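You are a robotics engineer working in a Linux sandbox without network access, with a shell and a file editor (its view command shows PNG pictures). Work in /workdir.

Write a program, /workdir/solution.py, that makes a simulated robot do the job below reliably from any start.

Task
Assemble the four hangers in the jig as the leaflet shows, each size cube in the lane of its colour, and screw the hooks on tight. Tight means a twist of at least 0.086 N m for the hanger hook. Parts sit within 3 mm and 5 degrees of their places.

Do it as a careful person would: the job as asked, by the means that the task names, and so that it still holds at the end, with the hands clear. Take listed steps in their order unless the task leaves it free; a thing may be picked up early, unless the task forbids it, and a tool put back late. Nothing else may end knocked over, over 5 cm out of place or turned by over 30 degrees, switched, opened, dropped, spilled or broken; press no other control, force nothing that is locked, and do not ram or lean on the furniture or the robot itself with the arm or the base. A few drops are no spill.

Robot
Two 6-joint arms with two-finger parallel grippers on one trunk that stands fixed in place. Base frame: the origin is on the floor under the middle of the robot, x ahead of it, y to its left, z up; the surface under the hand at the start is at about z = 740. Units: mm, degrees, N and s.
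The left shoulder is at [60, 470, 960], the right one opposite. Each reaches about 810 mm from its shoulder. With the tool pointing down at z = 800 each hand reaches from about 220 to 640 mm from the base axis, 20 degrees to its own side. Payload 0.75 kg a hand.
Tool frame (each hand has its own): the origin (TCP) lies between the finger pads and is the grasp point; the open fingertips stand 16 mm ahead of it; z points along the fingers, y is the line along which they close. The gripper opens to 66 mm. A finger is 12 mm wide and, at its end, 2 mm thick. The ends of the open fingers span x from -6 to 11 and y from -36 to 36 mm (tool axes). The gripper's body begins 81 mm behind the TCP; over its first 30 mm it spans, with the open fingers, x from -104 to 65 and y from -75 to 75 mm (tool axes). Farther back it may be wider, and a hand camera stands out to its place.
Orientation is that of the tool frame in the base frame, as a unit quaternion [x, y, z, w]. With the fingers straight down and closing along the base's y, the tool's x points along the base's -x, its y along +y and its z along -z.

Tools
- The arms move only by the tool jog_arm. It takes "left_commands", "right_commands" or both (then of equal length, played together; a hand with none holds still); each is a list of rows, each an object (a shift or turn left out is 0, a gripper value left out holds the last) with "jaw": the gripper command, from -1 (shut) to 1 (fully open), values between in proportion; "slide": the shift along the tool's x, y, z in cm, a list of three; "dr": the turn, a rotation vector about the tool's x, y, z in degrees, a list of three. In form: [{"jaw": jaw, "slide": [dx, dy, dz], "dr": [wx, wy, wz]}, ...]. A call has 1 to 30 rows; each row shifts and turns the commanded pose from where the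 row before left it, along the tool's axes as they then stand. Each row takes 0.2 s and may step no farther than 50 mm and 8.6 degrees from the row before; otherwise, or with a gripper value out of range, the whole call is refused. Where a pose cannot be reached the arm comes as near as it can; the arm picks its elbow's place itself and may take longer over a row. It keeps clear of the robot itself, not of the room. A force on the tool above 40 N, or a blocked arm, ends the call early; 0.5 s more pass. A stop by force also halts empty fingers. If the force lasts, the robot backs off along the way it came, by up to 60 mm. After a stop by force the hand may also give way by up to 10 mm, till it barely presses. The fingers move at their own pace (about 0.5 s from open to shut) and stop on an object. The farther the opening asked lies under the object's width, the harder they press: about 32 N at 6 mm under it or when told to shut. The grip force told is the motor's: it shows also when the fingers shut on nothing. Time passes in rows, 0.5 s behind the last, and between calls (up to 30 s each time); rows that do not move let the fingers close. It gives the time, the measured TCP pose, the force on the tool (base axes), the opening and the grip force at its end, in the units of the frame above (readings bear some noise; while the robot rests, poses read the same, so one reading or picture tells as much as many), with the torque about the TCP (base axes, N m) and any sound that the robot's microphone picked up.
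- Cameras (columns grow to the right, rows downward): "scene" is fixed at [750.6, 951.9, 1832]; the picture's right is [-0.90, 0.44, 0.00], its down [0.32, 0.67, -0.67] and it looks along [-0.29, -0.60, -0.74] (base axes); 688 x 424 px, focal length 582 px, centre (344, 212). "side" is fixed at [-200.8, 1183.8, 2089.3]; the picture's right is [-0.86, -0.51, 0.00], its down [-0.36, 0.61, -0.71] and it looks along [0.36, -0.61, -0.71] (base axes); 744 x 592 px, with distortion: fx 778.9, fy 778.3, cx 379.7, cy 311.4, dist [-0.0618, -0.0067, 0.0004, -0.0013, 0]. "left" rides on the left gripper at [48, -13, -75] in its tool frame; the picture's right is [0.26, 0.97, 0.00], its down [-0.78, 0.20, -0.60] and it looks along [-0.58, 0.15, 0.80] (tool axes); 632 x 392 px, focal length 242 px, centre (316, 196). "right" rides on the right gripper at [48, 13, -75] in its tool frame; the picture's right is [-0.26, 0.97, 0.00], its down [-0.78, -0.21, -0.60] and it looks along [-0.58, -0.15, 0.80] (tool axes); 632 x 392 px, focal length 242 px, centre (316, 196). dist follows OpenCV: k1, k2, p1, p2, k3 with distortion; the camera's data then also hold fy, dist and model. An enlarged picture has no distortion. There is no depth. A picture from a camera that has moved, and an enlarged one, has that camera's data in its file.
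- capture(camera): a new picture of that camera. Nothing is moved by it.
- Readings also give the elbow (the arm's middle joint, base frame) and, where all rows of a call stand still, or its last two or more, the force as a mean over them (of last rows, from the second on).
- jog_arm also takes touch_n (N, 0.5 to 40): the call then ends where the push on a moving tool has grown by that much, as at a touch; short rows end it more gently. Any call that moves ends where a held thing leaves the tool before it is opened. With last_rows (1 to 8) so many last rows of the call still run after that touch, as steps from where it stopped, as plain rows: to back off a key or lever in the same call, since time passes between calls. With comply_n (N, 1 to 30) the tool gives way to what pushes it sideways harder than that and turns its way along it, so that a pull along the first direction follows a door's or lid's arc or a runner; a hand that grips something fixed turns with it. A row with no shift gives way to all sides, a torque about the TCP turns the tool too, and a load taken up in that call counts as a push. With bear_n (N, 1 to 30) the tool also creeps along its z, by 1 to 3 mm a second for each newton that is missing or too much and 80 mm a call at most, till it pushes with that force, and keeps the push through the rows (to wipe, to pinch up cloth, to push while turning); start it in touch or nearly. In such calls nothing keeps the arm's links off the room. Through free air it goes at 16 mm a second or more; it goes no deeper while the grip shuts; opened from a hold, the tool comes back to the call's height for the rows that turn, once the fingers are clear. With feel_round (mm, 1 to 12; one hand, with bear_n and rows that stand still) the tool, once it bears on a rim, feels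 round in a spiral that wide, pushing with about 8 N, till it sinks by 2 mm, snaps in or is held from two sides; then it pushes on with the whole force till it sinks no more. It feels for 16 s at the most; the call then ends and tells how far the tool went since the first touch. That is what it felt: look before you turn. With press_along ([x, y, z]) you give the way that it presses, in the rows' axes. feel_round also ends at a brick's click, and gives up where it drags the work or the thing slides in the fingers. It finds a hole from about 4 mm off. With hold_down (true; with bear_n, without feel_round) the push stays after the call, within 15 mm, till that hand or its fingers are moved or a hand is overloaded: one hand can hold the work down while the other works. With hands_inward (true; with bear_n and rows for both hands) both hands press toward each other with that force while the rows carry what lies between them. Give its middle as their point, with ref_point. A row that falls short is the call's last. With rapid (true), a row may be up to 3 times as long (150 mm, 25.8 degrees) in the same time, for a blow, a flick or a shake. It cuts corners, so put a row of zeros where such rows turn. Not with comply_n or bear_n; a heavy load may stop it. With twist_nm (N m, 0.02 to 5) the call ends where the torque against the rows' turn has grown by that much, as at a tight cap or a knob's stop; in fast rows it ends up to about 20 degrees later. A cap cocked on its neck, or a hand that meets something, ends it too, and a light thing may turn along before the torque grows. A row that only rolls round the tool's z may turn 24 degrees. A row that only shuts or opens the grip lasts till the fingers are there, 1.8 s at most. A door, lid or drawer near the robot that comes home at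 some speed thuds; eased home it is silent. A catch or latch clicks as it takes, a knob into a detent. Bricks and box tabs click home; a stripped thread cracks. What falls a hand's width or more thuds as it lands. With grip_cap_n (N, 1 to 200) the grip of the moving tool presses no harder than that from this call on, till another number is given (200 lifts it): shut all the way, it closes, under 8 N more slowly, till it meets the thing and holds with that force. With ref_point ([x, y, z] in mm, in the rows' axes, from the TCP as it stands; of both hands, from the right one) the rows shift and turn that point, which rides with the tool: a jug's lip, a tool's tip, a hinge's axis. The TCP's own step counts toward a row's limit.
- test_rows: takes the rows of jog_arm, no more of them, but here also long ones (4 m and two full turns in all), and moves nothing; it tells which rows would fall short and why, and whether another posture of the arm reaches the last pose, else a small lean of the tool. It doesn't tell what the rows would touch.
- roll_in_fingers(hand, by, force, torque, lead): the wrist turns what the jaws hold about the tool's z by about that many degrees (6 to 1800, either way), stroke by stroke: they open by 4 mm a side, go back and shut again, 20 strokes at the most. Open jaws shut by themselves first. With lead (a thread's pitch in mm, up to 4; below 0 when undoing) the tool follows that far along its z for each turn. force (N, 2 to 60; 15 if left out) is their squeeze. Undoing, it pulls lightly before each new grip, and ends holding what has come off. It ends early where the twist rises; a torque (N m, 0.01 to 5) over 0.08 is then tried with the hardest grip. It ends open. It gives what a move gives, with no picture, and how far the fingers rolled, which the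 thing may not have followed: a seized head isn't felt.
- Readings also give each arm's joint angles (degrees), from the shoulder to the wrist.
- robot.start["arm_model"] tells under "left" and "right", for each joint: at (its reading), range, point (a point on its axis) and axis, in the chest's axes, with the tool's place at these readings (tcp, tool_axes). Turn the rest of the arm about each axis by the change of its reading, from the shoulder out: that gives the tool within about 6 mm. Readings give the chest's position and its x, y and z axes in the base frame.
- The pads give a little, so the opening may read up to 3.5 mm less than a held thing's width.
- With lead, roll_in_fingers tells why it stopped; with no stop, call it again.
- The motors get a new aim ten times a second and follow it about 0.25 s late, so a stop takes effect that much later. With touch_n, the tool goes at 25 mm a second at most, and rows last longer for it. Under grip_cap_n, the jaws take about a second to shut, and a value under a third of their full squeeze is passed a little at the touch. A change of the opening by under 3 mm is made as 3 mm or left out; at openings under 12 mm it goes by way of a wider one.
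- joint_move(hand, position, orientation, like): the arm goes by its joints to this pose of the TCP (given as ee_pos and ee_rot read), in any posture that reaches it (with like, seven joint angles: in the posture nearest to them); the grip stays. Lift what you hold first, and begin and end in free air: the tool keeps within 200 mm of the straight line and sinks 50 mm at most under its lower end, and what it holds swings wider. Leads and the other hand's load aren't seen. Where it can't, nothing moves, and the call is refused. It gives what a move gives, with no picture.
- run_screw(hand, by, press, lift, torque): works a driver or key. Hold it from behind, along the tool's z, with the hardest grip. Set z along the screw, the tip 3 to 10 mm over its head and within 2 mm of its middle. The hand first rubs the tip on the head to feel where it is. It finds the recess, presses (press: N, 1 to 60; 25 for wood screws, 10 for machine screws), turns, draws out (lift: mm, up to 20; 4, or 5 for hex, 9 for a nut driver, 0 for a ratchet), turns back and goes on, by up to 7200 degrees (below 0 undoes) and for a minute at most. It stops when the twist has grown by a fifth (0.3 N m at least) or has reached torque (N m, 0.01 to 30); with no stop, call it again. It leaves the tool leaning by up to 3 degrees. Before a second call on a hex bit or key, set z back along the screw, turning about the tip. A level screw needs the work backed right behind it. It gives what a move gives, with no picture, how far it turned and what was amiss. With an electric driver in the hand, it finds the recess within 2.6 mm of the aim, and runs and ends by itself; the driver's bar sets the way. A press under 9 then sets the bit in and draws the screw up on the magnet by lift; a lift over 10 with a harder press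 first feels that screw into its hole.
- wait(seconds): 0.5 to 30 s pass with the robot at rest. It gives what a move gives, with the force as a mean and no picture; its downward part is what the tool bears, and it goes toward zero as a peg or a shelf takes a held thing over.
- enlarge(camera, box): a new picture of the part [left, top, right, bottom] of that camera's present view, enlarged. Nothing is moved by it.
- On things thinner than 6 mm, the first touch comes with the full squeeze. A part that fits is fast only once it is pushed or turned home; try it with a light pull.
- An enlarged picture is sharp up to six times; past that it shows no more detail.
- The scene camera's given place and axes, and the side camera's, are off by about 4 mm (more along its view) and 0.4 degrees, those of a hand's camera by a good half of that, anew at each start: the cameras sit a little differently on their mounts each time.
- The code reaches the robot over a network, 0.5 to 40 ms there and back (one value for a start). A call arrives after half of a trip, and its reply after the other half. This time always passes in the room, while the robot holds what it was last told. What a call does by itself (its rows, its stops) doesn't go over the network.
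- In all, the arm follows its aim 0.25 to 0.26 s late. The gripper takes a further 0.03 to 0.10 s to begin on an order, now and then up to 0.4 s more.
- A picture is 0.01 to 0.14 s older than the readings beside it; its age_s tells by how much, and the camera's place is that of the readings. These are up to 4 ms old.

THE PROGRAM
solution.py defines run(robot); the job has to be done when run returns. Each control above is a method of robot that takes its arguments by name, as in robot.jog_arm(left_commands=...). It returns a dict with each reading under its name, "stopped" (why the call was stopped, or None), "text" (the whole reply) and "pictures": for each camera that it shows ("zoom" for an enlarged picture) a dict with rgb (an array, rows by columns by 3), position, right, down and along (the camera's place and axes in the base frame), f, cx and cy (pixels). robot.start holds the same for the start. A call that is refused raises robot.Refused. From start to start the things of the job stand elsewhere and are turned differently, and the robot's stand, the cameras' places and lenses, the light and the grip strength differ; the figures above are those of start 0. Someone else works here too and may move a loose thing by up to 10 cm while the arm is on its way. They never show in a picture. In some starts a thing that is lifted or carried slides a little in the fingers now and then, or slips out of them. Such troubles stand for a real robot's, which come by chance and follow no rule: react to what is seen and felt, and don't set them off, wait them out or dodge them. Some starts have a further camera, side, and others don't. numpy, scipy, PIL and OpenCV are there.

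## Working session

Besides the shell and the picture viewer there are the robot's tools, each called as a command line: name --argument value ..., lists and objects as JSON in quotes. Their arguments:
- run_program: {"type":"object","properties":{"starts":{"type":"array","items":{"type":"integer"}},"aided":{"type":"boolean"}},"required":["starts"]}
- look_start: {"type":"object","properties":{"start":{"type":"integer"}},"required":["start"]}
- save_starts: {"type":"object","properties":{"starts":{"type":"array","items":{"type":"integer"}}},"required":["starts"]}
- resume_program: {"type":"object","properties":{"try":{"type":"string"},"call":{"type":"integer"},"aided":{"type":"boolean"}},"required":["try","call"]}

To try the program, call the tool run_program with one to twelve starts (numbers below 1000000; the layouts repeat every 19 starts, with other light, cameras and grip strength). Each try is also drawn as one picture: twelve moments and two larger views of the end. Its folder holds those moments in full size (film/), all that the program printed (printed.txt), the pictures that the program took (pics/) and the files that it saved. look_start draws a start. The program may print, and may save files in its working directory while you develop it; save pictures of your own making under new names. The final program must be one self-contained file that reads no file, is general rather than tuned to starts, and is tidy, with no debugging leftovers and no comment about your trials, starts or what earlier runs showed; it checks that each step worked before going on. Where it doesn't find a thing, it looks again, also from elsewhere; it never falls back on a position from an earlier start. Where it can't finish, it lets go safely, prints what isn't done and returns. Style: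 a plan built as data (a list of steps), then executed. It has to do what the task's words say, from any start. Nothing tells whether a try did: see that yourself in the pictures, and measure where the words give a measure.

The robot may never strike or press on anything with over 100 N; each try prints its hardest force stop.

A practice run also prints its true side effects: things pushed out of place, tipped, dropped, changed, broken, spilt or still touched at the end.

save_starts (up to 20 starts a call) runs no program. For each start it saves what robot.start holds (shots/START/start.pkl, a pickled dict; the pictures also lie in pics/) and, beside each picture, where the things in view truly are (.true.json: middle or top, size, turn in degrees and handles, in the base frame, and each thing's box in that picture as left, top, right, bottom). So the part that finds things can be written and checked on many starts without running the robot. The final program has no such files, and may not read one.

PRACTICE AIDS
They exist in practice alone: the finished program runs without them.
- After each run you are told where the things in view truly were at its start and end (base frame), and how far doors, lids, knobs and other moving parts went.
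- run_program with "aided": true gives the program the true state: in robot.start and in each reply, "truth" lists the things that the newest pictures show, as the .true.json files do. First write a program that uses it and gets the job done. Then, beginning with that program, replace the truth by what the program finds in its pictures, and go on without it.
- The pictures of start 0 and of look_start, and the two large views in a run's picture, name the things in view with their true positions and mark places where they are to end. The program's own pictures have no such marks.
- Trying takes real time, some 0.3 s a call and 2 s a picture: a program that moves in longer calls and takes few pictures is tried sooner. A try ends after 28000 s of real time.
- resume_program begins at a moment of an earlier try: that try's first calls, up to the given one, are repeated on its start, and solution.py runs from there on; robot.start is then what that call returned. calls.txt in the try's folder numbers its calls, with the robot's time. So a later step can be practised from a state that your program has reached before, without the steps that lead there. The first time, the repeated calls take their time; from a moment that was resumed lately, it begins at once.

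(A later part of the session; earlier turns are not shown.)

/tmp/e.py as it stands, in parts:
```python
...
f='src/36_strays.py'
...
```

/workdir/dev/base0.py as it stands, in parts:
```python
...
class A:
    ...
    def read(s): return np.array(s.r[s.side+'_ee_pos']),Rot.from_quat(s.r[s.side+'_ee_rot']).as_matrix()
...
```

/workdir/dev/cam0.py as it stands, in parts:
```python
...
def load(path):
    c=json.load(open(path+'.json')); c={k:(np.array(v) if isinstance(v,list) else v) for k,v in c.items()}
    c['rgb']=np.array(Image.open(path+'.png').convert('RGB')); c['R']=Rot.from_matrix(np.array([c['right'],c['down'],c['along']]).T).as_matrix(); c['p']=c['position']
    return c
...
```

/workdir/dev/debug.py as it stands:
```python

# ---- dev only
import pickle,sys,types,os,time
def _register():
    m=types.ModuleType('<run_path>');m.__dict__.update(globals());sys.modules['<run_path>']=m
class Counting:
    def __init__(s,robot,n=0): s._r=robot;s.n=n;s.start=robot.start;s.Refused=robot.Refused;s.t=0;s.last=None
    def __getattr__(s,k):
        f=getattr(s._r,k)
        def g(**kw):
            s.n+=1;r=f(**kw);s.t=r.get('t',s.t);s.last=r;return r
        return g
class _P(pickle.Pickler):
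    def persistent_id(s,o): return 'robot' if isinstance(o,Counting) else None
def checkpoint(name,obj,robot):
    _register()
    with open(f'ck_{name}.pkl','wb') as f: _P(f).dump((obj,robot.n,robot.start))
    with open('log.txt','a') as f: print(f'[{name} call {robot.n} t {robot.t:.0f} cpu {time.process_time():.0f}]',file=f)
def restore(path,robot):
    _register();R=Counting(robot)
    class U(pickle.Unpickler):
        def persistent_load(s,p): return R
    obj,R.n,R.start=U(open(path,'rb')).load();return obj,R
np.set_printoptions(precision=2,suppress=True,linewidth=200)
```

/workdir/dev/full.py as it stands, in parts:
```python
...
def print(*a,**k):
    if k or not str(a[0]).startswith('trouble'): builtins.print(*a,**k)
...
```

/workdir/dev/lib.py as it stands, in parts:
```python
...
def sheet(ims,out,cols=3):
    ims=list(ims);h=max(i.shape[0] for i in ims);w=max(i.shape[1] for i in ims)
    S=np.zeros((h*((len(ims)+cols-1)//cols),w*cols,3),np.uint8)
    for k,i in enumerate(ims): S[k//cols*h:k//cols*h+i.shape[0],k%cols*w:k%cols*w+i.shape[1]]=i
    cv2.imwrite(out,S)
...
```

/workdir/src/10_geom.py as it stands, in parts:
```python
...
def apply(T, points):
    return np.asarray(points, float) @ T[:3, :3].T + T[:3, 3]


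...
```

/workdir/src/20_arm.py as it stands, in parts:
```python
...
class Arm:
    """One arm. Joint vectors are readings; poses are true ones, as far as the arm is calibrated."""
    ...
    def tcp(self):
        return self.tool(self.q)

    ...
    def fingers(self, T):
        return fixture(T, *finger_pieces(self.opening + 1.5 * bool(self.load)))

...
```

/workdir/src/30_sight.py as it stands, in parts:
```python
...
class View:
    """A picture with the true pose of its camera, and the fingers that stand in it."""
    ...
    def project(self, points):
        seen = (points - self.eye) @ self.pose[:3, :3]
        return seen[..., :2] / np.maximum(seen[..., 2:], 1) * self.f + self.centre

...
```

```bash
cd /workdir; ls shots | tr '\n' ' '; cat > /tmp/wb2.py <<'E'
exec(open('/workdir/dev/lib.py').read())
import glob,os
class R: pass
def mask(v):
    m=np.zeros(v.rgb.shape[:2],np.uint8)
    for piece in v.fingers.pieces:
        cv2.fillConvexPoly(m,cv2.convexHull(v.project(apply(v.fingers.pose,piece.corners)).astype(np.int32)),1)
    return cv2.erode(m,np.ones((9,9)))>0
ims=[]
for d in sorted(glob.glob('/workdir/shots/*'),key=lambda d:int(os.path.basename(d))):
    r=R();r.start=pickle.load(open(d+'/start.pkl','rb'));out=os.path.basename(d)
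    for side in ('left','right'):
        A=Arm(r,side);v=View(A.whole_view,A.tcp@A.lens,A.fingers(A.tcp));k=mask(v);px=v.rgb[k];px=px[px.sum(1)<np.percentile(px.sum(1),60)];f=px.mean(0)
        m=v.rgb.reshape(-1,3).mean(0)
        out+=f' | {f[1]:3.0f} {f[0]/f[1]:.2f},{f[2]/f[1]:.2f} n{k.sum()} mean {m[1]:3.0f} {m[0]/m[1]:.2f},{m[2]/m[1]:.2f}'
        if os.path.basename(d) in('208','300','301'):
            im=v.rgb[...,::-1].astype(np.uint8).copy();cv2.drawContours(im,cv2.findContours(k.astype(np.uint8),0,1)[0],-1,(255,0,255),1);ims.append(im)
    print(out)
sheet(ims,'/tmp/s.png',2)
E
python3 /tmp/wb2.py
```

```text
0 1 10 11 12 13 14 15 16 17 18 2 208 3 300 301 302 303 304 305 306 307 308 309 310 311 312 313 314 315 316 317 318 319 320 321 322 323 324 325 326 327 328 329 330 331 332 333 334 335 336 337 338 4 5 6 7 8 9 0 |  24 1.09,0.92 n88342 mean  98 1.13,0.85 |  25 1.09,0.92 n90350 mean  88 1.13,0.87
1 |  18 1.13,0.93 n88870 mean  84 1.14,0.87 |  28 1.06,0.96 n91076 mean  99 1.10,0.92
2 |  24 1.03,0.93 n89276 mean 113 1.07,0.88 |  28 1.06,0.94 n88876 mean  97 1.10,0.90
3 |  24 1.00,0.97 n88891 mean 105 1.05,0.88 |  27 1.09,0.91 n90787 mean  94 1.13,0.87
4 |  23 1.10,0.88 n88758 mean 106 1.12,0.82 |  32 1.05,0.91 n91195 mean 102 1.10,0.87
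5 |  28 1.08,0.94 n88454 mean 109 1.13,0.86 |  34 1.05,0.94 n90337 mean 104 1.08,0.89
6 |  22 1.12,0.85 n89246 mean  99 1.14,0.82 |  16 1.15,0.81 n89458 mean  70 1.15,0.83
7 |  21 1.17,0.87 n89142 mean 100 1.13,0.84 |  37 1.09,0.93 n90300 mean 117 1.10,0.89
8 |  28 1.12,0.86 n88650 mean 111 1.13,0.81 |  33 0.98,0.95 n90663 mean 110 1.04,0.90
9 |  28 1.05,0.91 n89601 mean 115 1.09,0.85 |  29 1.14,0.85 n89868 mean 100 1.15,0.83
10 |  25 1.10,0.92 n88555 mean 111 1.13,0.86 |  31 1.06,0.96 n91158 mean 102 1.10,0.90
11 |  30 1.03,1.02 n90257 mean 129 1.04,0.94 |  38 0.98,1.00 n87999 mean 124 1.03,0.94
12 |  30 1.13,0.93 n89224 mean 115 1.14,0.86 |  38 1.11,0.88 n89200 mean 109 1.14,0.85
13 |  26 1.26,0.84 n87246 mean 115 1.24,0.80 |  34 0.95,0.99 n90229 mean 114 1.01,0.91
14 |  23 1.15,0.84 n89801 mean 104 1.17,0.79 |  27 1.09,0.87 n89076 mean  97 1.10,0.85
15 |  46 1.14,0.91 n88158 mean 170 1.05,0.87 |  41 1.09,0.95 n91718 mean 121 1.11,0.90
16 |  25 1.09,0.90 n88482 mean 112 1.12,0.85 |  31 1.03,0.97 n90788 mean 105 1.07,0.91
17 |  26 1.19,0.88 n89727 mean 109 1.17,0.83 |  36 1.17,0.90 n88896 mean 112 1.18,0.87
18 |  32 1.04,0.94 n90441 mean 123 1.08,0.88 |  41 1.06,0.95 n88068 mean 123 1.10,0.90
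208 |  33 1.13,0.80 n89224 mean 134 1.12,0.79 |  39 0.98,0.93 n89107 mean 138 1.02,0.91
300 |  25 1.06,0.98 n89647 mean 110 1.10,0.91 |  34 1.13,0.91 n88916 mean 111 1.17,0.87
301 |  30 1.14,0.84 n89156 mean 124 1.15,0.80 |  35 1.07,0.89 n89030 mean 115 1.10,0.85
302 |  29 1.09,0.90 n89697 mean 114 1.10,0.84 |  39 1.07,0.93 n88529 mean 119 1.11,0.89
303 |  31 1.04,0.94 n88556 mean 128 1.09,0.88 |  35 1.07,0.94 n90989 mean 110 1.11,0.90
304 |  23 1.05,1.00 n89642 mean  96 1.10,0.92 |  24 1.07,0.95 n88880 mean  88 1.12,0.90
305 |  30 1.07,0.96 n88507 mean 123 1.09,0.89 |  36 1.05,0.99 n91355 mean 114 1.09,0.94
306 |  21 0.89,1.04 n89133 mean  99 0.97,0.95 |  30 1.12,0.93 n90871 mean  96 1.15,0.89
307 |  25 1.04,1.01 n89782 mean 105 1.08,0.91 |  30 1.00,0.97 n88608 mean 108 1.06,0.92
308 |  22 1.07,0.89 n88584 mean  96 1.11,0.84 |  35 1.03,0.94 n91185 mean 107 1.08,0.89
309 |  37 1.08,0.94 n88331 mean 138 1.10,0.87 |  44 1.10,0.96 n90617 mean 127 1.10,0.92
310 |  27 1.12,0.91 n88469 mean 115 1.14,0.84 |  34 1.06,0.94 n91111 mean 106 1.10,0.89
311 |  32 1.11,0.97 n89105 mean 126 1.13,0.89 |  41 1.04,0.94 n90081 mean 125 1.07,0.89
312 |  29 1.19,0.88 n89873 mean 115 1.19,0.82 |  27 1.06,0.95 n89120 mean  94 1.11,0.91
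313 |  32 1.16,0.89 n89586 mean 127 1.16,0.85 |  34 1.05,0.97 n88320 mean 105 1.06,0.93
314 |  22 1.10,0.93 n87815 mean 102 1.12,0.86 |  35 1.07,0.92 n91600 mean 108 1.12,0.88
315 |  23 1.14,0.88 n89254 mean 104 1.15,0.82 |  23 1.04,0.93 n89773 mean  80 1.09,0.88
316 |  32 1.01,0.96 n88562 mean 127 1.05,0.90 |  41 1.14,0.92 n90892 mean 117 1.16,0.88
317 |  32 1.04,0.99 n90181 mean 125 1.10,0.90 |  34 1.00,1.01 n88080 mean 107 1.06,0.93
318 |  22 1.01,1.03 n89529 mean  99 1.07,0.93 |  27 1.01,1.06 n88923 mean  95 1.04,0.99
319 |  28 1.13,0.90 n88744 mean 124 1.12,0.87 |  41 1.11,0.96 n90899 mean 127 1.13,0.91
320 |  27 1.09,0.91 n89203 mean 118 1.11,0.85 |  30 1.08,0.91 n90580 mean 101 1.12,0.86
321 |  28 1.08,0.99 n89550 mean 115 1.11,0.92 |  41 1.04,1.05 n90175 mean 117 1.09,0.97
322 |  29 1.09,0.91 n88700 mean 119 1.10,0.83 |  45 1.08,0.92 n90317 mean 130 1.11,0.89
323 |  27 1.11,0.89 n88937 mean 114 1.13,0.84 |  39 1.00,0.97 n90305 mean 116 1.05,0.91
324 |  27 0.98,1.08 n89157 mean 115 1.03,0.96 |  36 0.99,1.05 n89724 mean 111 1.04,0.97
325 |  28 1.08,0.94 n89417 mean 117 1.11,0.88 |  31 0.98,1.01 n89291 mean 104 1.04,0.94
326 |  24 1.09,0.88 n89681 mean 104 1.13,0.82 |  32 1.05,0.88 n88320 mean 105 1.09,0.85
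327 |  26 1.04,0.94 n89852 mean 105 1.09,0.88 |  24 1.08,0.93 n87862 mean  83 1.12,0.88
328 |  23 1.10,0.91 n88311 mean  99 1.14,0.84 |  30 1.12,0.91 n91565 mean 104 1.13,0.87
329 |  24 1.14,0.90 n86046 mean 108 1.12,0.88 |  38 1.13,0.88 n89825 mean 124 1.15,0.85
330 |  28 1.05,0.95 n88799 mean 114 1.09,0.86 |  31 1.10,0.93 n90790 mean  98 1.14,0.89
331 |  33 1.20,0.86 n89631 mean 134 1.18,0.81 |  31 1.08,0.93 n88980 mean  98 1.13,0.87
332 |  25 1.03,0.99 n89810 mean 105 1.08,0.90 |  29 0.99,0.98 n89091 mean  96 1.03,0.93
333 |  30 1.09,0.96 n89662 mean 121 1.11,0.89 |  32 1.07,0.96 n88792 mean 110 1.11,0.91
334 |  22 1.03,1.04 n89018 mean 102 1.06,0.94 |  31 1.00,1.02 n89750 mean  99 1.07,0.95
335 |  31 1.10,0.92 n90091 mean 119 1.10,0.88 |  39 1.13,0.93 n88866 mean 109 1.15,0.88
336 |  29 1.06,0.97 n88709 mean 119 1.10,0.89 |  39 1.09,0.93 n91499 mean 119 1.12,0.88
337 |  27 1.07,0.88 n89723 mean 115 1.11,0.83 |  30 1.06,0.92 n88811 mean 108 1.07,0.90
338 |  22 1.13,0.86 n88867 mean  99 1.16,0.83 |  35 1.12,0.90 n89842 mean 111 1.16,0.86
```

View /tmp/s.png

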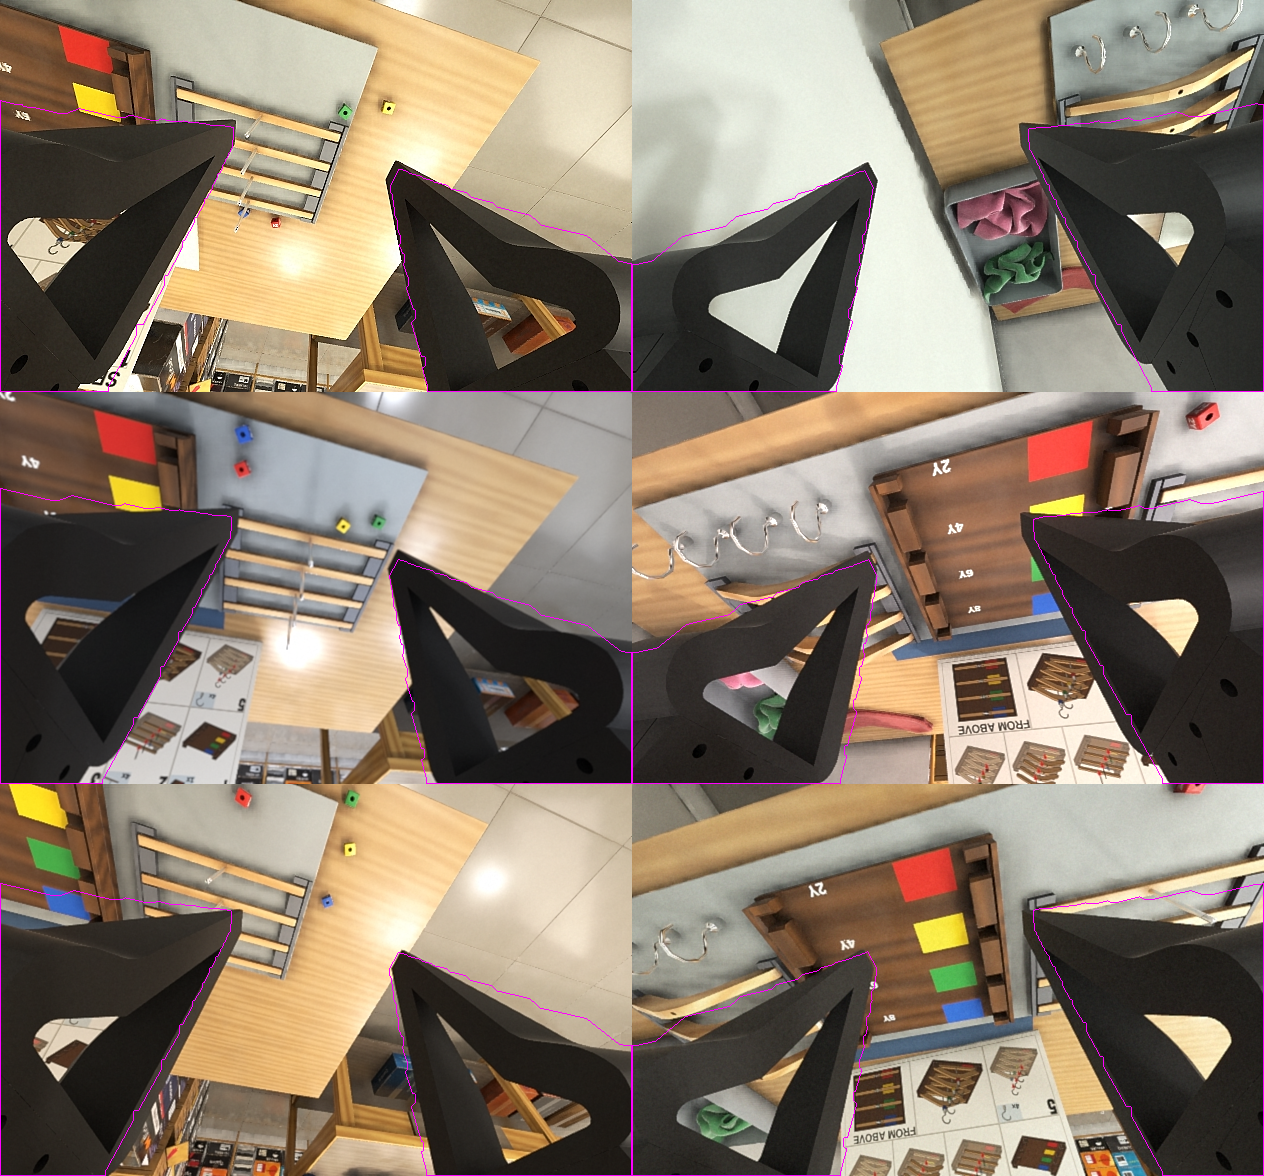

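```bash
cd /workdir; grep -n "View(" src/*.py dev/debug.py dev/aid.py; cat src/50_cell.py; cat /tmp/sub.py
```

```text
src/30_sight.py:62:    return View(picture, arm.tcp @ arm.lens, arm.fingers(arm.tcp))
src/65_eyes.py:74:        frame, fingers = View(arm.whole_view, arm.lens), Obstacles([arm.fingers(np.eye(4))])
src/65_eyes.py:359:        tip, above, frame = raised(bar.pose, STUD_TOP), arm.tcp, View(arm.whole_view, arm.lens)


# ---------------------------------------------------------------- the workplace

class Cell:
    """What is known of the workplace, and moves that keep clear of it."""

    def __init__(self, robot):
        self.robot = robot
        self.left, self.right = self.arms = [Arm(robot, 'left'), Arm(robot, 'right')]
        self.things = [fixture(np.eye(4), box((0, 1200), (-900, 900), (0, TABLE_Z)),
                               box((-200, 182), (-610, 610), (0, 838)),
                               *[box(*[(c - 62, c + 62) for c in arm.shoulder[:2]], (838, 960)) for arm in self.arms])]
        self.unknown = fixture(np.eye(4), box((0, 1200), (-900, 900), (0, 850)), box((660, 1200), (-420, 220), (0, 1000)))
        self.things.append(self.unknown)
        self.jig = self.bench = None
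        self.jig_yaw = 0.0      # as it was found
        self.hangers = {colour: {} for colour in COLOURS}       # the parts that are in place, by kind

    def mounted(self):
        return [part for hanger in self.hangers.values() for part in hanger.values()]

    def move_jig(self, T):
        """Takes note that the jig, and what it holds, is at another place."""
        shift = flat_pose((*T[:2, 3], FLOOR_Z), yaw_of(T)) @ inv(self.jig.pose)
        for thing in [self.jig] + self.mounted():
            thing.pose = shift @ thing.pose

    def ground(self, places):
        """The places, set down on the table, the tray or the jig's floor."""
        heights = np.full(len(places), TABLE_Z if self.bench else TRAY_Z)
        for thing, top in ((self.bench, TRAY_Z), (self.jig, FLOOR_Z)):
            if thing:
                corners, local = thing.pieces[0].corners, apply(inv(thing.pose), places)
                heights[((local > corners.min(0) - 4) & (local < corners.max(0) + 4))[:, :2].all(1)] = top
        return np.c_[places[:, :2], heights]

    def rested(self, part):
        """The part's pose, with its lowest point on the ground if it is near it; a cube's with a face flat on it."""
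        T, up = part.pose, max(np.r_[part.pose[:3, :3].T, -part.pose[:3, :3].T], key=lambda axis: axis[2])
        if part.kind == 'cube' and up[2] > math.cos(8 * RAD):
            T = pose(swing(up, UP) @ T[:3, :3], part.place)
        rise = self.ground(part.place[None])[0, 2] - apply(T, part_points(part.kind))[:, 2].min()
        return raised(T, rise) if abs(rise) < 4 else part.pose

    def way_out(self, part):
        """How far the part has to go straight up to be clear of everything."""
        room, points = self.scenery(part), apply(part.pose, part_points(part.kind))
        return next((rise for rise in range(25, 100, 6) if room.clearance(points + rise * UP, 8) > 7), 100)

    def buried(self, part):
        """Whether another part lies over this one."""
        room, points = self.scenery(part), apply(part.pose, part_points(part.kind))
        return min(room.clearance(points + rise * UP, 1) for rise in range(8, 40, 6)) < -3.5

    def loose(self):
        return [thing for thing in self.things if thing.kind in HANDLING and thing not in self.mounted()]

    def backdrop(self):
        """All that is known to be in the pictures, with the paint of the tray and of the jig's floor."""
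        return ([thing for thing in self.things if thing.kind not in ('fixture', 'bench')]
                + [fixture(self.bench.pose, *TRAY), fixture(self.jig.pose, *PATCHES, *STICKERS)])

    def other(self, arm):
        return self.right if arm is self.left else self.left

    def scenery(self, *but):
        return Obstacles([thing for thing in self.things if thing not in but])

    def around(self, arm, *but):
        """Everything that the arm may hit, the other arm included."""
        other = self.other(arm)
        return [thing for thing in self.things if thing not in (arm.load, other.load, *but)] + other.body() + (
            [] if other.load in but else other.carried())

    def obstacles(self, arm, *but):
        return Obstacles(self.around(arm, *but))

    def detours(self, arm, goal):
        """Lists of postures on the way to the goal: ever higher arches, and ever wider swerves."""
        ends, arches, swerves = [(q, arm.tool(q)[2, 3]) for q in (arm.q, goal)], [], []
        for rise in (0, 20, 40, 60, 80, 100, 125, 150, 200, 250, 310):
            top = min(z for _, z in ends) + rise
            via = [arm.lifted(q, top - z) for q, z in ends if top > z]
            if all(q is not None for q in via):
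                arches.append(via)
        random = np.random.default_rng(0)
        for spread in np.linspace(8, 30, 120) * RAD:
            swerve, rise = random.normal(size=6) * spread, random.uniform(20, 120)
            first, last = (arm.lifted(q, rise) for q, _ in ends)
            if first is not None and last is not None:
                swerves.append([first, np.clip((first + last) / 2 + swerve, *arm.limits.T), last])
        return arches, swerves

    def route(self, arm, goal):
        """The most direct way to the goal that keeps clear of everything, as joint vectors."""
        room = self.obstacles(arm)
        ends = [(arm.tool(q), room.clearance(arm.bulk(q))) for q in (arm.q, goal)]

        def clear(q):
            margin = min([ample] + [0.8 * tight - 1 + 0.2 * gap(arm.tool(q), T)[0] for T, tight in ends])
            return room.clearance(arm.bulk(q), 27) > margin

        arches, swerves = self.detours(arm, goal)
        for ample, via in [*product((26, 16), arches), *product((20, 12), swerves), *product((8,), arches)]:
            path = []
            for a, b in zip([arm.q] + via, via + [goal]):
                length, angle = gap(arm.tool(a), arm.tool(b))
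                path += [a + share * (b - a) for share in eased(max(length / 36, angle / (7 * RAD), abs(b - a).max() / (9 * RAD)))]
            if all(map(clear, via + path + [(a + b) / 2 for a, b in zip([arm.q] + path, path)])):
                return path
        raise Trouble(f'no clear way for the {arm.side} arm')

    def travel(self, arm, goal):
        arm.travel(self.route(arm, goal))

    def park(self, arm):
        side = np.sign(arm.shoulder[1])
        T = pose(hand_axes(0, 0), (arm.shoulder[0] + 260, arm.shoulder[1] - 30 * side, 1030))
        if gap(arm.tcp, T)[0] > 20:
            self.travel(arm, arm.posture(T))

    def make_room(self, arm):
        if not self.other(arm).load:
            self.park(self.other(arm))

    def free_views(self, arm, postures, margin=30):
        room = self.obstacles(arm)
        return [q for q in postures if arm.strain(q) < 0.7 and room.clearance(arm.bulk(q), margin) >= margin]

    def find_jig(self, arm):
        """Looks round from above till the empty jig is seen."""
        for heading, reach in product((50, 35, 65), (470, 380)):
            R = hand_axes(-np.sign(arm.shoulder[1]) * heading * RAD, 10 * RAD)
            self.travel(arm, arm.joints(pose(R, (arm.shoulder + reach * unit(-R[:, 0] * (1, 1, 0))) * (1, 1, 0) + 990 * UP)))
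            view = look(arm)
            found = measure_empty_jig(view)
            if found:
                return sighting(arm, view, *found), found[0]
        raise Trouble('the jig is not to be seen')

    def calibrate(self):
        """Finds the jig, and from pictures of it how the hands truly stand at given readings."""
        self.jig = self.jig or Thing('jig', np.eye(4))
        sightings = []
        for arm in self.arms:
            self.park(arm)
            arm.reset_aim()
        for arm in reversed(self.arms):
            first, rough = self.find_jig(arm)
            own = [first]
            jig = adjust(own, rough)[0]
            options = self.free_views(arm, viewpoints(arm, apply(jig, (0, 25, 0)), (-40, -20, 0, 20, 40), (10, 22, 34, 46),
                                                      (-50, -25, 0, 25, 50), (240, 310)), 25)
            visited = [arm.q]
            while len(own) < 8 and len(visited) < 15:
                spread = np.array([min(np.linalg.norm(q - old) for old in visited) for q in options])
                near = np.array([np.linalg.norm(q - arm.q) for q in options])
                visited.append(options[int(np.argmax(spread - 0.35 * near))])
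                self.travel(arm, visited[-1])
                view = look(arm)
                found = measure_empty_jig(view)
                if found:
                    own.append(sighting(arm, view, *found))
                    jig = adjust(own, jig)[0]
            self.park(arm)
            sightings += own
        self.jig.pose, misfits = adjust(sightings, jig)
        log('misfits', misfits.round(1))
        self.jig_yaw = yaw_of(self.jig.pose)
        self.things.append(self.jig)
def sub(f,a,b):
    f='/workdir/'+f;s=open(f).read();assert s.count(a)==1,(f,a,s.count(a));open(f,'w').write(s.replace(a,b))
def cut(f,a,b,new):
    f='/workdir/'+f;s=open(f).read();i=s.index(a);j=s.index(b,i) if b else len(s);open(f,'w').write(s[:i]+new+s[j:])
```

```bash
cd /workdir; cat src/65_eyes.py
```

```text
# ---------------------------------------------------------------- looking

PADS = TIP - 5 * UP         # where a part lies between the fingers, in the tool frame
CLOSE_UPS = {'bar': ((0, 0, 70), 70), 'yoke': ((0, 0, 52), 55), 'cube': ((0, 0, 0), 40), 'hook': ((0, 0, 14), 48)}


def among(point, places):
    return np.linalg.norm(places - point, axis=1).min() < 15


def neighbours(part):
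    """The poses of the parts that would stand next to this one in its rack."""
    step = np.array([0, 68, 0] if part.kind == 'hook' else [55, 0, 0])
    return [part.pose @ pose(p=side * step) for side in (-1, 1)]


def squared(grip, hold, up):
    """A frame between the pads, with its z against the way that the part would slide; and the hold, set square to the pads."""
    if grip.stem:
        up = unit(hold[:3, 2] * (1, 0, 1))
        turn = swing(hold[:3, 2], up)
    else:
        turn = swing(hold[:3, :3] @ grip.pose[:3, 1], np.array([0.0, 1.0, 0.0]))
    return pose(rot_y(math.atan2(up[0], up[2])), PADS), pose(turn, PADS - turn @ PADS) @ hold


def solid(part):
    """The pieces of a part that show whichever way up it is."""
    return part.pieces[:1] if part.kind == 'cube' else part.pieces


def look_alikes(kind, T):
    """The pose, and those that are easily mistaken for it."""
    return [T @ A for A in spins(2 if kind == 'hook' else 1)]


def shown(fit, part):
    """Whether enough of the outline is found for the part to be there."""
    return fit.share > {'bar': 0.48, 'yoke': 0.39, 'cube': 0.36, 'hook': 0.46}[part.kind] and fit.agreeing > 15


def refit(part, starts, stands, spread):
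    """The best fit of the part to some views, each with its screens, from any of the starts; and the pose that it gives.

    The spread is in level axes through the part's origin."""
    found = []
    for T in starts:
        level = flat_pose(T[:3, 3], 0)
        fit = track([Sight(view, level, screens) for view, screens in stands], [piece.moved(inv(level) @ T) for piece in solid(part)], spread)
        found.append((fit, nudged(level, fit.nudge) @ inv(level) @ T))
    return max(found, key=lambda pair: pair[0].agreeing - 0.4 * pair[0].sought)


class Eyes:
    """Finds and measures things with the cameras on the hands."""

    def __init__(self, cell):
        self.cell = cell

    def screens(self, arm, *but):
        """What may hide a thing from the arm's camera."""
        return self.cell.around(arm, self.cell.unknown, *but) + ([] if arm.load in but else arm.carried())

    def pictures(self, arm, kind, T):
        point, span = CLOSE_UPS[kind]
        return [look(arm, apply(T, point), span)] + ([] if kind == 'cube' else [look(arm)])

    def tour(self, arm, options, marks, count, but=None, axis=np.zeros(3)):
        """Visits some of the postures: each time the one that shows the most marks, or shows them from a new side.

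        With an axis, only the sides round that axis count."""
        frame, fingers = View(arm.whole_view, arm.lens), Obstacles([arm.fingers(np.eye(4))])
        room, sights, rays = Obstacles(self.screens(arm, *[but] * bool(but))), [], []
        for T in map(arm.tool, options):
            local, eye = apply(inv(T), marks), apply(T, frame.eye)
            sights.append((frame.shows(frame.project(local), 15) & ~fingers.hide(frame.eye, local) & ~room.hide(eye, marks))
                         * ramp(np.linalg.norm(marks - eye, axis=1), 520, 300))
            rays.append(unit((marks - eye) @ (np.eye(3) - np.outer(axis, axis))))
        worth = np.array(sights)
        while count and worth.sum() > 0:
            best = int(np.argmax(worth.sum(1) / (5 + np.linalg.norm(options - arm.q, axis=1))))
            worth[best] = 0
            try:
                path = self.cell.route(arm, options[best])
            except Trouble:
                continue
            log('   tour', len(options), round(sights[best].mean(), 2), apply(arm.tool(options[best]), frame.eye))
            worth *= 1 - sights[best] * (1 - 0.55 * ramp(np.linalg.norm(rays - rays[best], axis=2), 0.2, 0.9))
            count -= 1
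            arm.travel(path)
            yield

    def scout(self, arm, low, high, count):
        """Pictures of a patch of the table."""
        cell = self.cell
        cell.make_room(arm)
        arm.jaws(66)
        options = cell.free_views(arm, [q for target in cell.ground(area(low + 40, high, 90)) for q in viewpoints(
            arm, target, (0,), (0, 18, 36), (-40, 0, 40), (290,))])
        for _ in self.tour(arm, options, cell.ground(area(low, high, 30)) + 12 * UP, count):
            yield look(arm)

    def vacant(self, points):
        """Which of the points are clear of all that is known."""
        return self.cell.scenery(self.cell.unknown).distances(points) > 3

    def spot(self, arm, views, kind, colour, places):
        """The parts of that kind that the views show and that are not known yet."""
        if kind == 'cube':
            yield from self.spot_cubes(arm, views[-1], colour, places)
            return
        (line, _), _, _, height = SKELETONS[kind]
        guesses = [T for thing in self.cell.things if thing.kind == kind for T in neighbours(thing)]
        guesses += islice(scan(views, kind, places[self.vacant(places + height * UP)]), 8)
        while guesses:
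            T = guesses.pop(0)
            if among(T[:3, 3], places) and self.vacant(apply(T, line[abs(line[:, 1]) < 85])).all():
                part = Thing(kind, T)
                fit, part.pose = refit(part, look_alikes(kind, T), [(view, self.screens(arm)) for view in views],
                                       (3, 4, 1, 0.3, 0.3, 8 if kind == 'hook' else 2.5))
                if fit.share > 0.5:
                    log('   spot', kind, T[:3, 3], round(fit.share, 2), fit.sought)
                if fit.share > 0.57 and fit.agreeing > 30:
                    guesses[:0] = neighbours(part)
                    yield part

    def spot_cubes(self, arm, view, colour, places):
        tried = []
        for middle, size in blobs(view, colour, TRAY_Z + 8):
            for _ in range(2):
                middle = view.hit(view.project(middle), self.cell.ground(middle[None])[0, 2] + 8)
            if (150 < size < 900 and all(np.linalg.norm(middle - other) > 10 for other in tried) and len(tried) < 4
                    and among(middle, places) and self.vacant(middle[None] + 9 * UP)[0]):
                tried.append(middle)
                T = measure_cube(look(arm, middle, 45), colour, middle, self.screens(arm))
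                log('   spot cube', colour, middle, size, T is not None and T[:3, 2])
                if T is not None:
                    yield Thing('cube', T, colour)

    def search(self, arm, wanted, low, high, count):
        """Looks over a patch of the table for parts, given by kind and colour. Those found leave the list and are given."""
        low, high = np.array(low, float), np.array(high, float)
        places, views, found = self.cell.ground(area(low, high, 3)), [], []
        for view in self.scout(arm, low, high, count) if wanted else ():
            views.append(view)
            for kind, colour in dict.fromkeys(wanted):
                for part in islice(self.spot(arm, views[-4:], kind, colour, places), wanted.count((kind, colour))):
                    wanted.remove((kind, colour))
                    found.append(part)
                    self.cell.things.append(part)
            if not wanted:
                break
        return found

    def survey(self):
        """Finds the parts: the bars and cubes with the left arm, the yokes and hooks with the right one."""
        cell, side = self.cell, self.cell.jig.place[1]
        cell.things = [thing for thing in cell.things if thing.kind in ('fixture', 'jig')]
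        bars = self.search(cell.left, [('bar', '')] * 4, (300, side + 130), (690, side + 470), 6)
        if len(bars) < 4:
            raise Trouble('not all bars are to be seen')
        middle = np.mean([bar.place for bar in bars], axis=0) * (1, 1, 0)
        cell.bench = Thing('bench', flat_pose(middle, np.median([wrap(yaw_of(bar.pose), math.pi) for bar in bars])))
        cell.things.append(cell.bench)
        wanted = [('cube', colour) for colour in COLOURS]
        self.search(cell.left, wanted, (210, side + 130), (740, 560), 8)
        others = [('yoke', '')] * 4
        yokes = self.search(cell.right, others, *apply(cell.bench.pose, [(-110, -735, 0), (110, -480, 0)])[:, :2], 8)
        if len(yokes) == 4:
            way = middle - np.mean([yoke.place for yoke in yokes], axis=0)
            cell.bench.pose = flat_pose(middle, math.atan2(-way[0], way[1]))
        others += [('hook', '')] * 4
        self.search(cell.right, others, *apply(cell.bench.pose, [(-210, -745, 0), (-110, -470, 0)])[:, :2], 8)
        if cell.unknown in cell.things:
            cell.things.remove(cell.unknown)
        log('bench', middle, yaw_of(cell.bench.pose) / RAD, 'missing', wanted + others)

    def examine(self, part):
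        """Looks closely at what may be a part that lies anyhow, and corrects its pose. Tells whether it is that part."""
        cell, points = self.cell, apply(part.pose, np.concatenate(list(cores(part.kind, part.colour).values())))
        middle, span = points.mean(0), 1.1 * np.linalg.norm(np.ptp(points, axis=0)) + 28
        options = {arm: list(viewpoints(arm, middle, (-50, -25, 0, 25, 50), (0, 20, 40), (-50, 0, 50), (190, 250))) for arm in cell.arms}
        arm = max(cell.arms, key=lambda arm: len(options[arm]))
        cell.make_room(arm)
        arm.jaws(66)
        clear = [q for q in cell.free_views(arm, options[arm]) if Obstacles([part]).clearance(arm.bulk(q)) > 35]
        stands = [(look(arm, middle, span), self.screens(arm)) for _ in self.tour(arm, clear, points, 3)]
        if len(stands) < 2:
            return False
        starts = look_alikes(part.kind, part.pose)
        if part.kind == 'cube':
            starts += [flat_pose(part.place, yaw) for yaw in degrees(0, 60, 30)]
        for doubt in (3, 1):
            turn = doubt * {'cube': 3, 'hook': 2}.get(part.kind, 1.3)
            fit, part.pose = refit(part, starts, stands, (doubt, doubt, doubt, turn, turn, turn))
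            starts = [part.pose]
        log('   examine', part.kind, part.place, part.pose[:3, 2], round(fit.share, 2), fit.sought)
        if part.kind == 'cube':
            part.pose = way_up([view for view, _ in stands], part.pose, part.colour)
            log('     faces', [round(face_score(view, part.pose, part.colour), 2) for view, _ in stands], part.pose[:3, 2])
        return fit.share > (0.47 if part.kind == 'hook' else 0.55) and fit.agreeing > 40

    def find_stray(self, views, kind, colour, low, high):
        """Looks for an unknown part of that kind in the views of a patch of the table. Tells whether it has been found."""
        cell, rated = self.cell, []
        known = cell.backdrop()
        for T in islice(stray_poses(views, known, kind, colour, np.r_[low - 60, TABLE_Z], np.r_[high + 60, 900]), 5):
            part, turn = Thing(kind, T, colour, astray=True), 3 if kind in ('bar', 'yoke') else 6
            fit, part.pose = refit(part, [T], [(view, known) for view in views], (3, 3, 3, turn, turn, turn))
            log('   stray', kind, part.place, round(fit.share, 2), fit.sought)
            rated += [(fit.agreeing - 0.4 * fit.sought, part)] * (fit.share > 0.4)
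        for _, part in sorted(rated, key=lambda pair: -pair[0])[:3]:
            if self.examine(part):
                cell.things.append(part)
                return True
        return False

    def gone(self, views):
        """Forgets the loose parts that the views should show but do not, and gives their kinds and colours."""
        missed = []
        for part in self.cell.loose():
            screens = [thing for thing in self.cell.backdrop() if thing is not part]
            fit, _ = refit(part, [part.pose], [(view, screens) for view in views], (1.5, 1.5, 1, 1, 1, 1))
            if fit.sought > 80:
                log('   still there', part.kind, round(fit.share, 2), fit.sought)
            if fit.sought > 80 and fit.share < 0.42:
                self.cell.things.remove(part)
                missed.append((part.kind, part.colour))
        return missed

    def seek(self, kind, colour, near):
        """Looks for a part round the place where it was last, then in the jig, then all over. Tells whether it is found."""
        cell, views, wanted = self.cell, [], [(kind, colour)]
        arms = sorted(cell.arms, key=lambda arm: np.linalg.norm(arm.shoulder - near))
        patches = [(arms[0], near[:2] - 130, near[:2] + 130, 6), (arms[0], near[:2] - 220, near[:2] + 220, 7)]
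        patches += [(arm, cell.jig.place[:2] - 140, cell.jig.place[:2] + 140, 5) for arm in arms]
        patches += [(arm, *np.sort([(215, a), (740, b)] * np.array([1, np.sign(arm.shoulder[1])]), axis=0), 6)
                    for arm in arms for a, b in ((-60, 260), (240, 595))]
        for arm, low, high, count in patches:
            low, high = np.clip([low, high], (215, -600), (760, 600))
            fresh = list(self.scout(arm, low, high, count))
            wanted += self.gone(fresh) if fresh and not views else []
            views += fresh
            wanted = [sort for sort in wanted if not (fresh and self.find_stray(views[-10:], *sort, low, high))]
            if (kind, colour) not in wanted:
                return True
        log('   NOT FOUND', kind, colour)
        return False

    def lose(self, part):
        """Forgets a part that is not where it was, and looks for it."""
        self.cell.things.remove(part)
        self.seek(part.kind, part.colour, part.place)

    def measure(self, arm, part, spread, *but):
        """Corrects the pose of a part that lies still, from where the arm is. Tells whether the part is there."""
        views, screens = self.pictures(arm, part.kind, part.pose), self.screens(arm, part, *but)
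        fit, T = refit(part, look_alikes(part.kind, part.pose), [(view, screens) for view in views], spread)
        log('   measure', part.kind, fit.nudge[:3], fit.nudge[3:] / RAD, round(fit.share, 2), fit.sought, 'FLIP' * bool(gap(T, part.pose)[1] > 2))
        if not shown(fit, part):
            return False
        part.pose = way_up(views, T, part.colour) if part.kind == 'cube' else T
        return True

    def stays(self, arm, part, hanger):
        """Whether a part is still where it has just been fitted. A yoke's outline merges with that of its bar."""
        under = [hanger['bar']] if part.kind == 'yoke' else []
        whole = fixture(part.pose, *solid(part), *[piece.moved(inv(part.pose) @ bar.pose) for bar in under for piece in bar.pieces])
        stands = [(view, self.screens(arm, part, *under)) for view in self.pictures(arm, part.kind, part.pose)]
        fit, T = refit(whole, [part.pose], stands, (1.5, 1.5, 1.5, 1.5, 1.5, 2))
        log('   stays', part.kind, fit.nudge[:3], fit.nudge[3:] / RAD, round(fit.share, 2), fit.sought)
        return shown(fit, part) and gap(T, part.pose)[0] < 6

    def skew(self, arm, cube):
        """By how much a fitted cube is turned from square, as seen from above past its hook."""
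        options = self.cell.free_views(arm, viewpoints(arm, cube.place, (-40, 0, 40), (10, 22, 34), (-50, 0, 50), (190, 240)))
        starts, angles = [cube.pose @ pose(rot_z(angle)) for angle in degrees(-36, 36, 12)], []
        for _ in self.tour(arm, options, apply(cube.pose, ring(11, 8, 8)), 4, cube):
            fit, T = refit(cube, starts, [(look(arm, cube.place, 40), self.screens(arm, cube))], (2, 2, 1, 0.5, 0.5, 5))
            angles += [wrap(yaw_of(T) - yaw_of(self.cell.jig.pose), math.pi / 2)] * (fit.share > 0.5 and fit.agreeing > 30)
            log('   skew', round(wrap(yaw_of(T) - yaw_of(self.cell.jig.pose), math.pi / 2) / RAD, 1), round(fit.share, 2), fit.sought)
            if len(angles) == 2 and np.ptp(angles) < 1.5 * RAD:
                break
        if not angles:
            raise Trouble('the cube is not to be seen under its hook')
        return np.median(angles)

    def check_hold(self, arm):
        """Measures how the part lies in the fingers: as it was taken, or slid down by more or less."""
        part, grip = arm.load, arm.grip
        views, screens = self.pictures(arm, part.kind, arm.tcp @ arm.hold), self.screens(arm, part)

        def trial(hold, drop, across, down, turn):
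            frame, hold = squared(grip, hold, arm.tcp[2, :3])
            local = raised(inv(frame) @ hold, -drop)
            spread = np.array([across, 0.45, down, 0.5, turn, 4 if grip.stem else 0.5]) + (not grip.fine) * np.array([1, 0.5, 1, 3, 2, 4])
            fit = track([Sight(view, arm.tcp @ frame, screens) for view in views], [piece.moved(local) for piece in part.pieces], spread)
            return fit, nudged(frame, fit.nudge) @ local

        still = trial(arm.grasp, 0, 0.7, 0.7, 0.7)
        slides = [trial(arm.grasp, *guess) for guess in ((4, 1, 3, 3), (11, 1.5, 3.5, 5), (19, 2, 3.5, 7))]
        if gap(arm.grasp, arm.hold)[0] > 3:
            slides.append(trial(arm.hold, 0, 1.5, 2, 3))
        slid = max(slides, key=lambda pair: pair[0].score)
        fit, hold = slid if slid[0].score > still[0].score + 0.08 else still
        log('   hold', part.kind, (inv(arm.grasp) @ hold)[:3, 3], rotvec((inv(arm.grasp) @ hold)[:3, :3]) / RAD, round(still[0].share, 2), round(slid[0].share, 2), fit.sought, arm.opening, 'SLID' * (fit is slid[0]))
        if fit.share > 0.42:
            arm.hold = hold

    def sight_jig(self, arm, view, T):
        """Where the view shows the jig, if that is near T; else None."""
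        jig, mounted = self.cell.jig, self.cell.mounted()
        for kinds, spread in (((Sight,), (5, 5, 3, 0.2, 0.2, 1.5)), ((Sight, LabelSight), (1.5, 1.5, 1.5, 0.2, 0.2, 0.5))):
            screens = self.screens(arm, jig, *mounted) + [fixture(T, *jig.pieces[1:])]
            screens += [Thing(part.kind, T @ inv(jig.pose) @ part.pose) for part in mounted]
            fit = track([kind(view, T, screens) for kind in kinds], PATCHES, spread)
            T = nudged(T, fit.nudge)
        log('   jig seen', (inv(jig.pose) @ T)[:3, 3], rotvec((inv(jig.pose) @ T)[:3, :3]) / RAD, round(fit.share, 2), fit.sought)
        return T if fit.share > 0.6 and fit.agreeing > 40 else None

    def watch(self, arm):
        """Has the idle hand's camera tell how the held bar stands to the jig, and corrects the hold by that."""
        cell, jig, part = self.cell, self.cell.jig, arm.load
        idle, T = cell.other(arm), arm.tcp @ arm.hold
        ends = apply(T, [(0, y, 8) for y in (-122, 122)])
        marks = np.r_[np.tile(ends, (4, 1)), apply(T, [(0, 0, 20), (0, 0, 40)]),
                      apply(jig.pose, [(x + 15, y, 2) for x in LANES.values() for y in (-60, 35, 85)])]
        idle.jaws(66)
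        options = cell.free_views(idle, viewpoints(idle, (T[:3, 3] + jig.place) / 2, range(-60, 76, 15), (30, 42, 54),
                                                   (-50, -20, 20, 50), (230, 280, 330)), 45)
        stands = []
        for _ in self.tour(idle, options, marks, 4, part, T[:3, 1]):
            whole = look(idle)
            seen = self.sight_jig(idle, whole, jig.pose)
            if seen is not None:
                screens = self.screens(idle, part)
                middle = fixture(T, box((-15, 15), (-100, 100), (-8, 20)))
                stands.append((seen, [(whole, screens)] + [(look(idle, end, 80), screens + [middle])
                                                           for end in ends if whole.shows(whole.project(end), 10)]))
            if len(stands) == 2:
                break
        else:
            raise Trouble('the jig is not to be seen')
        cell.move_jig(between(stands[0][0], stands[1][0], 0.5))
        sights = [Sight(view, seen @ inv(jig.pose) @ T, screens) for seen, views in stands for view, screens in views]
        for spread in ((3, 3, 3, 1.5, 1.5, 1.5), (7, 7, 8, 3, 7, 3)):
            fit = track(sights, part.pieces, spread, 96)
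            log('   watch', fit.nudge[:3], fit.nudge[3:] / RAD, round(fit.share, 2), fit.sought)
            if fit.share > 0.5:
                arm.hold = nudged(arm.hold, fit.nudge)
                return
        raise Trouble('the bar is not to be seen over the jig')

    def measure_stud(self, arm, hanger):
        """How the stud's tip is displaced from where it is thought to be, seen past the held part from two sides."""
        bar, cube = hanger['bar'], hanger.get('cube')
        tip, above, frame = raised(bar.pose, STUD_TOP), arm.tcp, View(arm.whole_view, arm.lens)
        carried, room = Obstacles([arm.fingers(np.eye(4)), Thing(arm.load.kind, arm.hold)]), self.cell.obstacles(arm)
        marks = apply(tip, np.r_[ring(5, 1, 8), ring(5, -8, 8)])
        stands = [T for step in product(range(-48, 49, 8), range(-48, 49, 8), (2, 18)) for T in [shifted(above, step)]
                  if frame.shows(frame.project(local := apply(inv(T), marks)), 20).all() and not carried.hide(frame.eye, local).any()
                  and arm.joints(T) is not None and room.clearance(arm.points(T), 6) >= 6]
        if not stands:
            raise Trouble('the stud is hidden')
        rays = unit(tip[:3, 3] - np.array([apply(T, frame.eye) for T in stands]))
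        ways = np.array([gap(T, above)[0] for T in stands])
        merits = np.minimum(abs(np.cross(rays[:, None], rays)[..., 2]), 0.24) - 0.002 * (ways[:, None] + ways)
        views = []
        for index in divmod(int(merits.argmax()), len(stands)):
            arm.glide(stands[index], step=14, rest=2)
            views.append((look(arm, tip[:3, 3] - 9 * UP, 36), self.screens(arm, bar, cube)))
        log('   pair', len(stands), round(merits.max(), 2), ways[list(divmod(int(merits.argmax()), len(stands)))])
        start, doubts = tip, (2, 5)
        if cube:
            fit = track([Sight(view, cube.pose, screens) for view, screens in views], cube.pieces[:1], (3, 3, 1.5, 0.3, 0.3, 4))
            log('   cube under', fit.nudge[:3], fit.nudge[3:] / RAD, round(fit.share, 2), fit.sought)
            if fit.share > 0.4:
                start, doubts = shifted(tip, cube.pose[:3, :3] @ fit.nudge[:3]), (0.6, 2)
        stud = [rod((0, 0, -24), (0, 0, -10), 2.5), bar.pieces[-1].moved(pose(p=-STUD_TOP * UP))]
        sights = [Sight(view, start, screens + [cube] * bool(cube)) for view, screens in views]
        for doubt in doubts:
            fit = track(sights, stud, (doubt, doubt, 0.8, 1, 1, 0.01))
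            log('   stud', fit.nudge[:3], fit.nudge[3:] / RAD, round(fit.share, 2), fit.sought, len(sights))
            if fit.share > 0.4:
                return nudged(start, fit.nudge)[:3, 3] - tip[:3, 3]
        raise Trouble('the stud is not to be seen')

    def measure_jig(self):
        """Finds the jig anew, in case it has moved: two views have to agree."""
        cell, jig, found = self.cell, self.cell.jig, []
        for arm in sorted(cell.arms, key=lambda arm: np.linalg.norm(arm.shoulder - jig.place)):
            middle = apply(jig.pose, (0, 40, 0))[:2]
            for view in self.scout(arm, middle - 125, middle + 125, 5):
                T = self.sight_jig(arm, view, match_jig(view, jig.pose))
                for other in found if T is not None else ():
                    if gap(T, other)[0] < 6:
                        cell.move_jig(between(T, other, 0.5))
                        log('   jig', jig.place, yaw_of(jig.pose) / RAD)
                        return
                found += [T] * (T is not None)
        raise Trouble('the jig is not to be seen')
```

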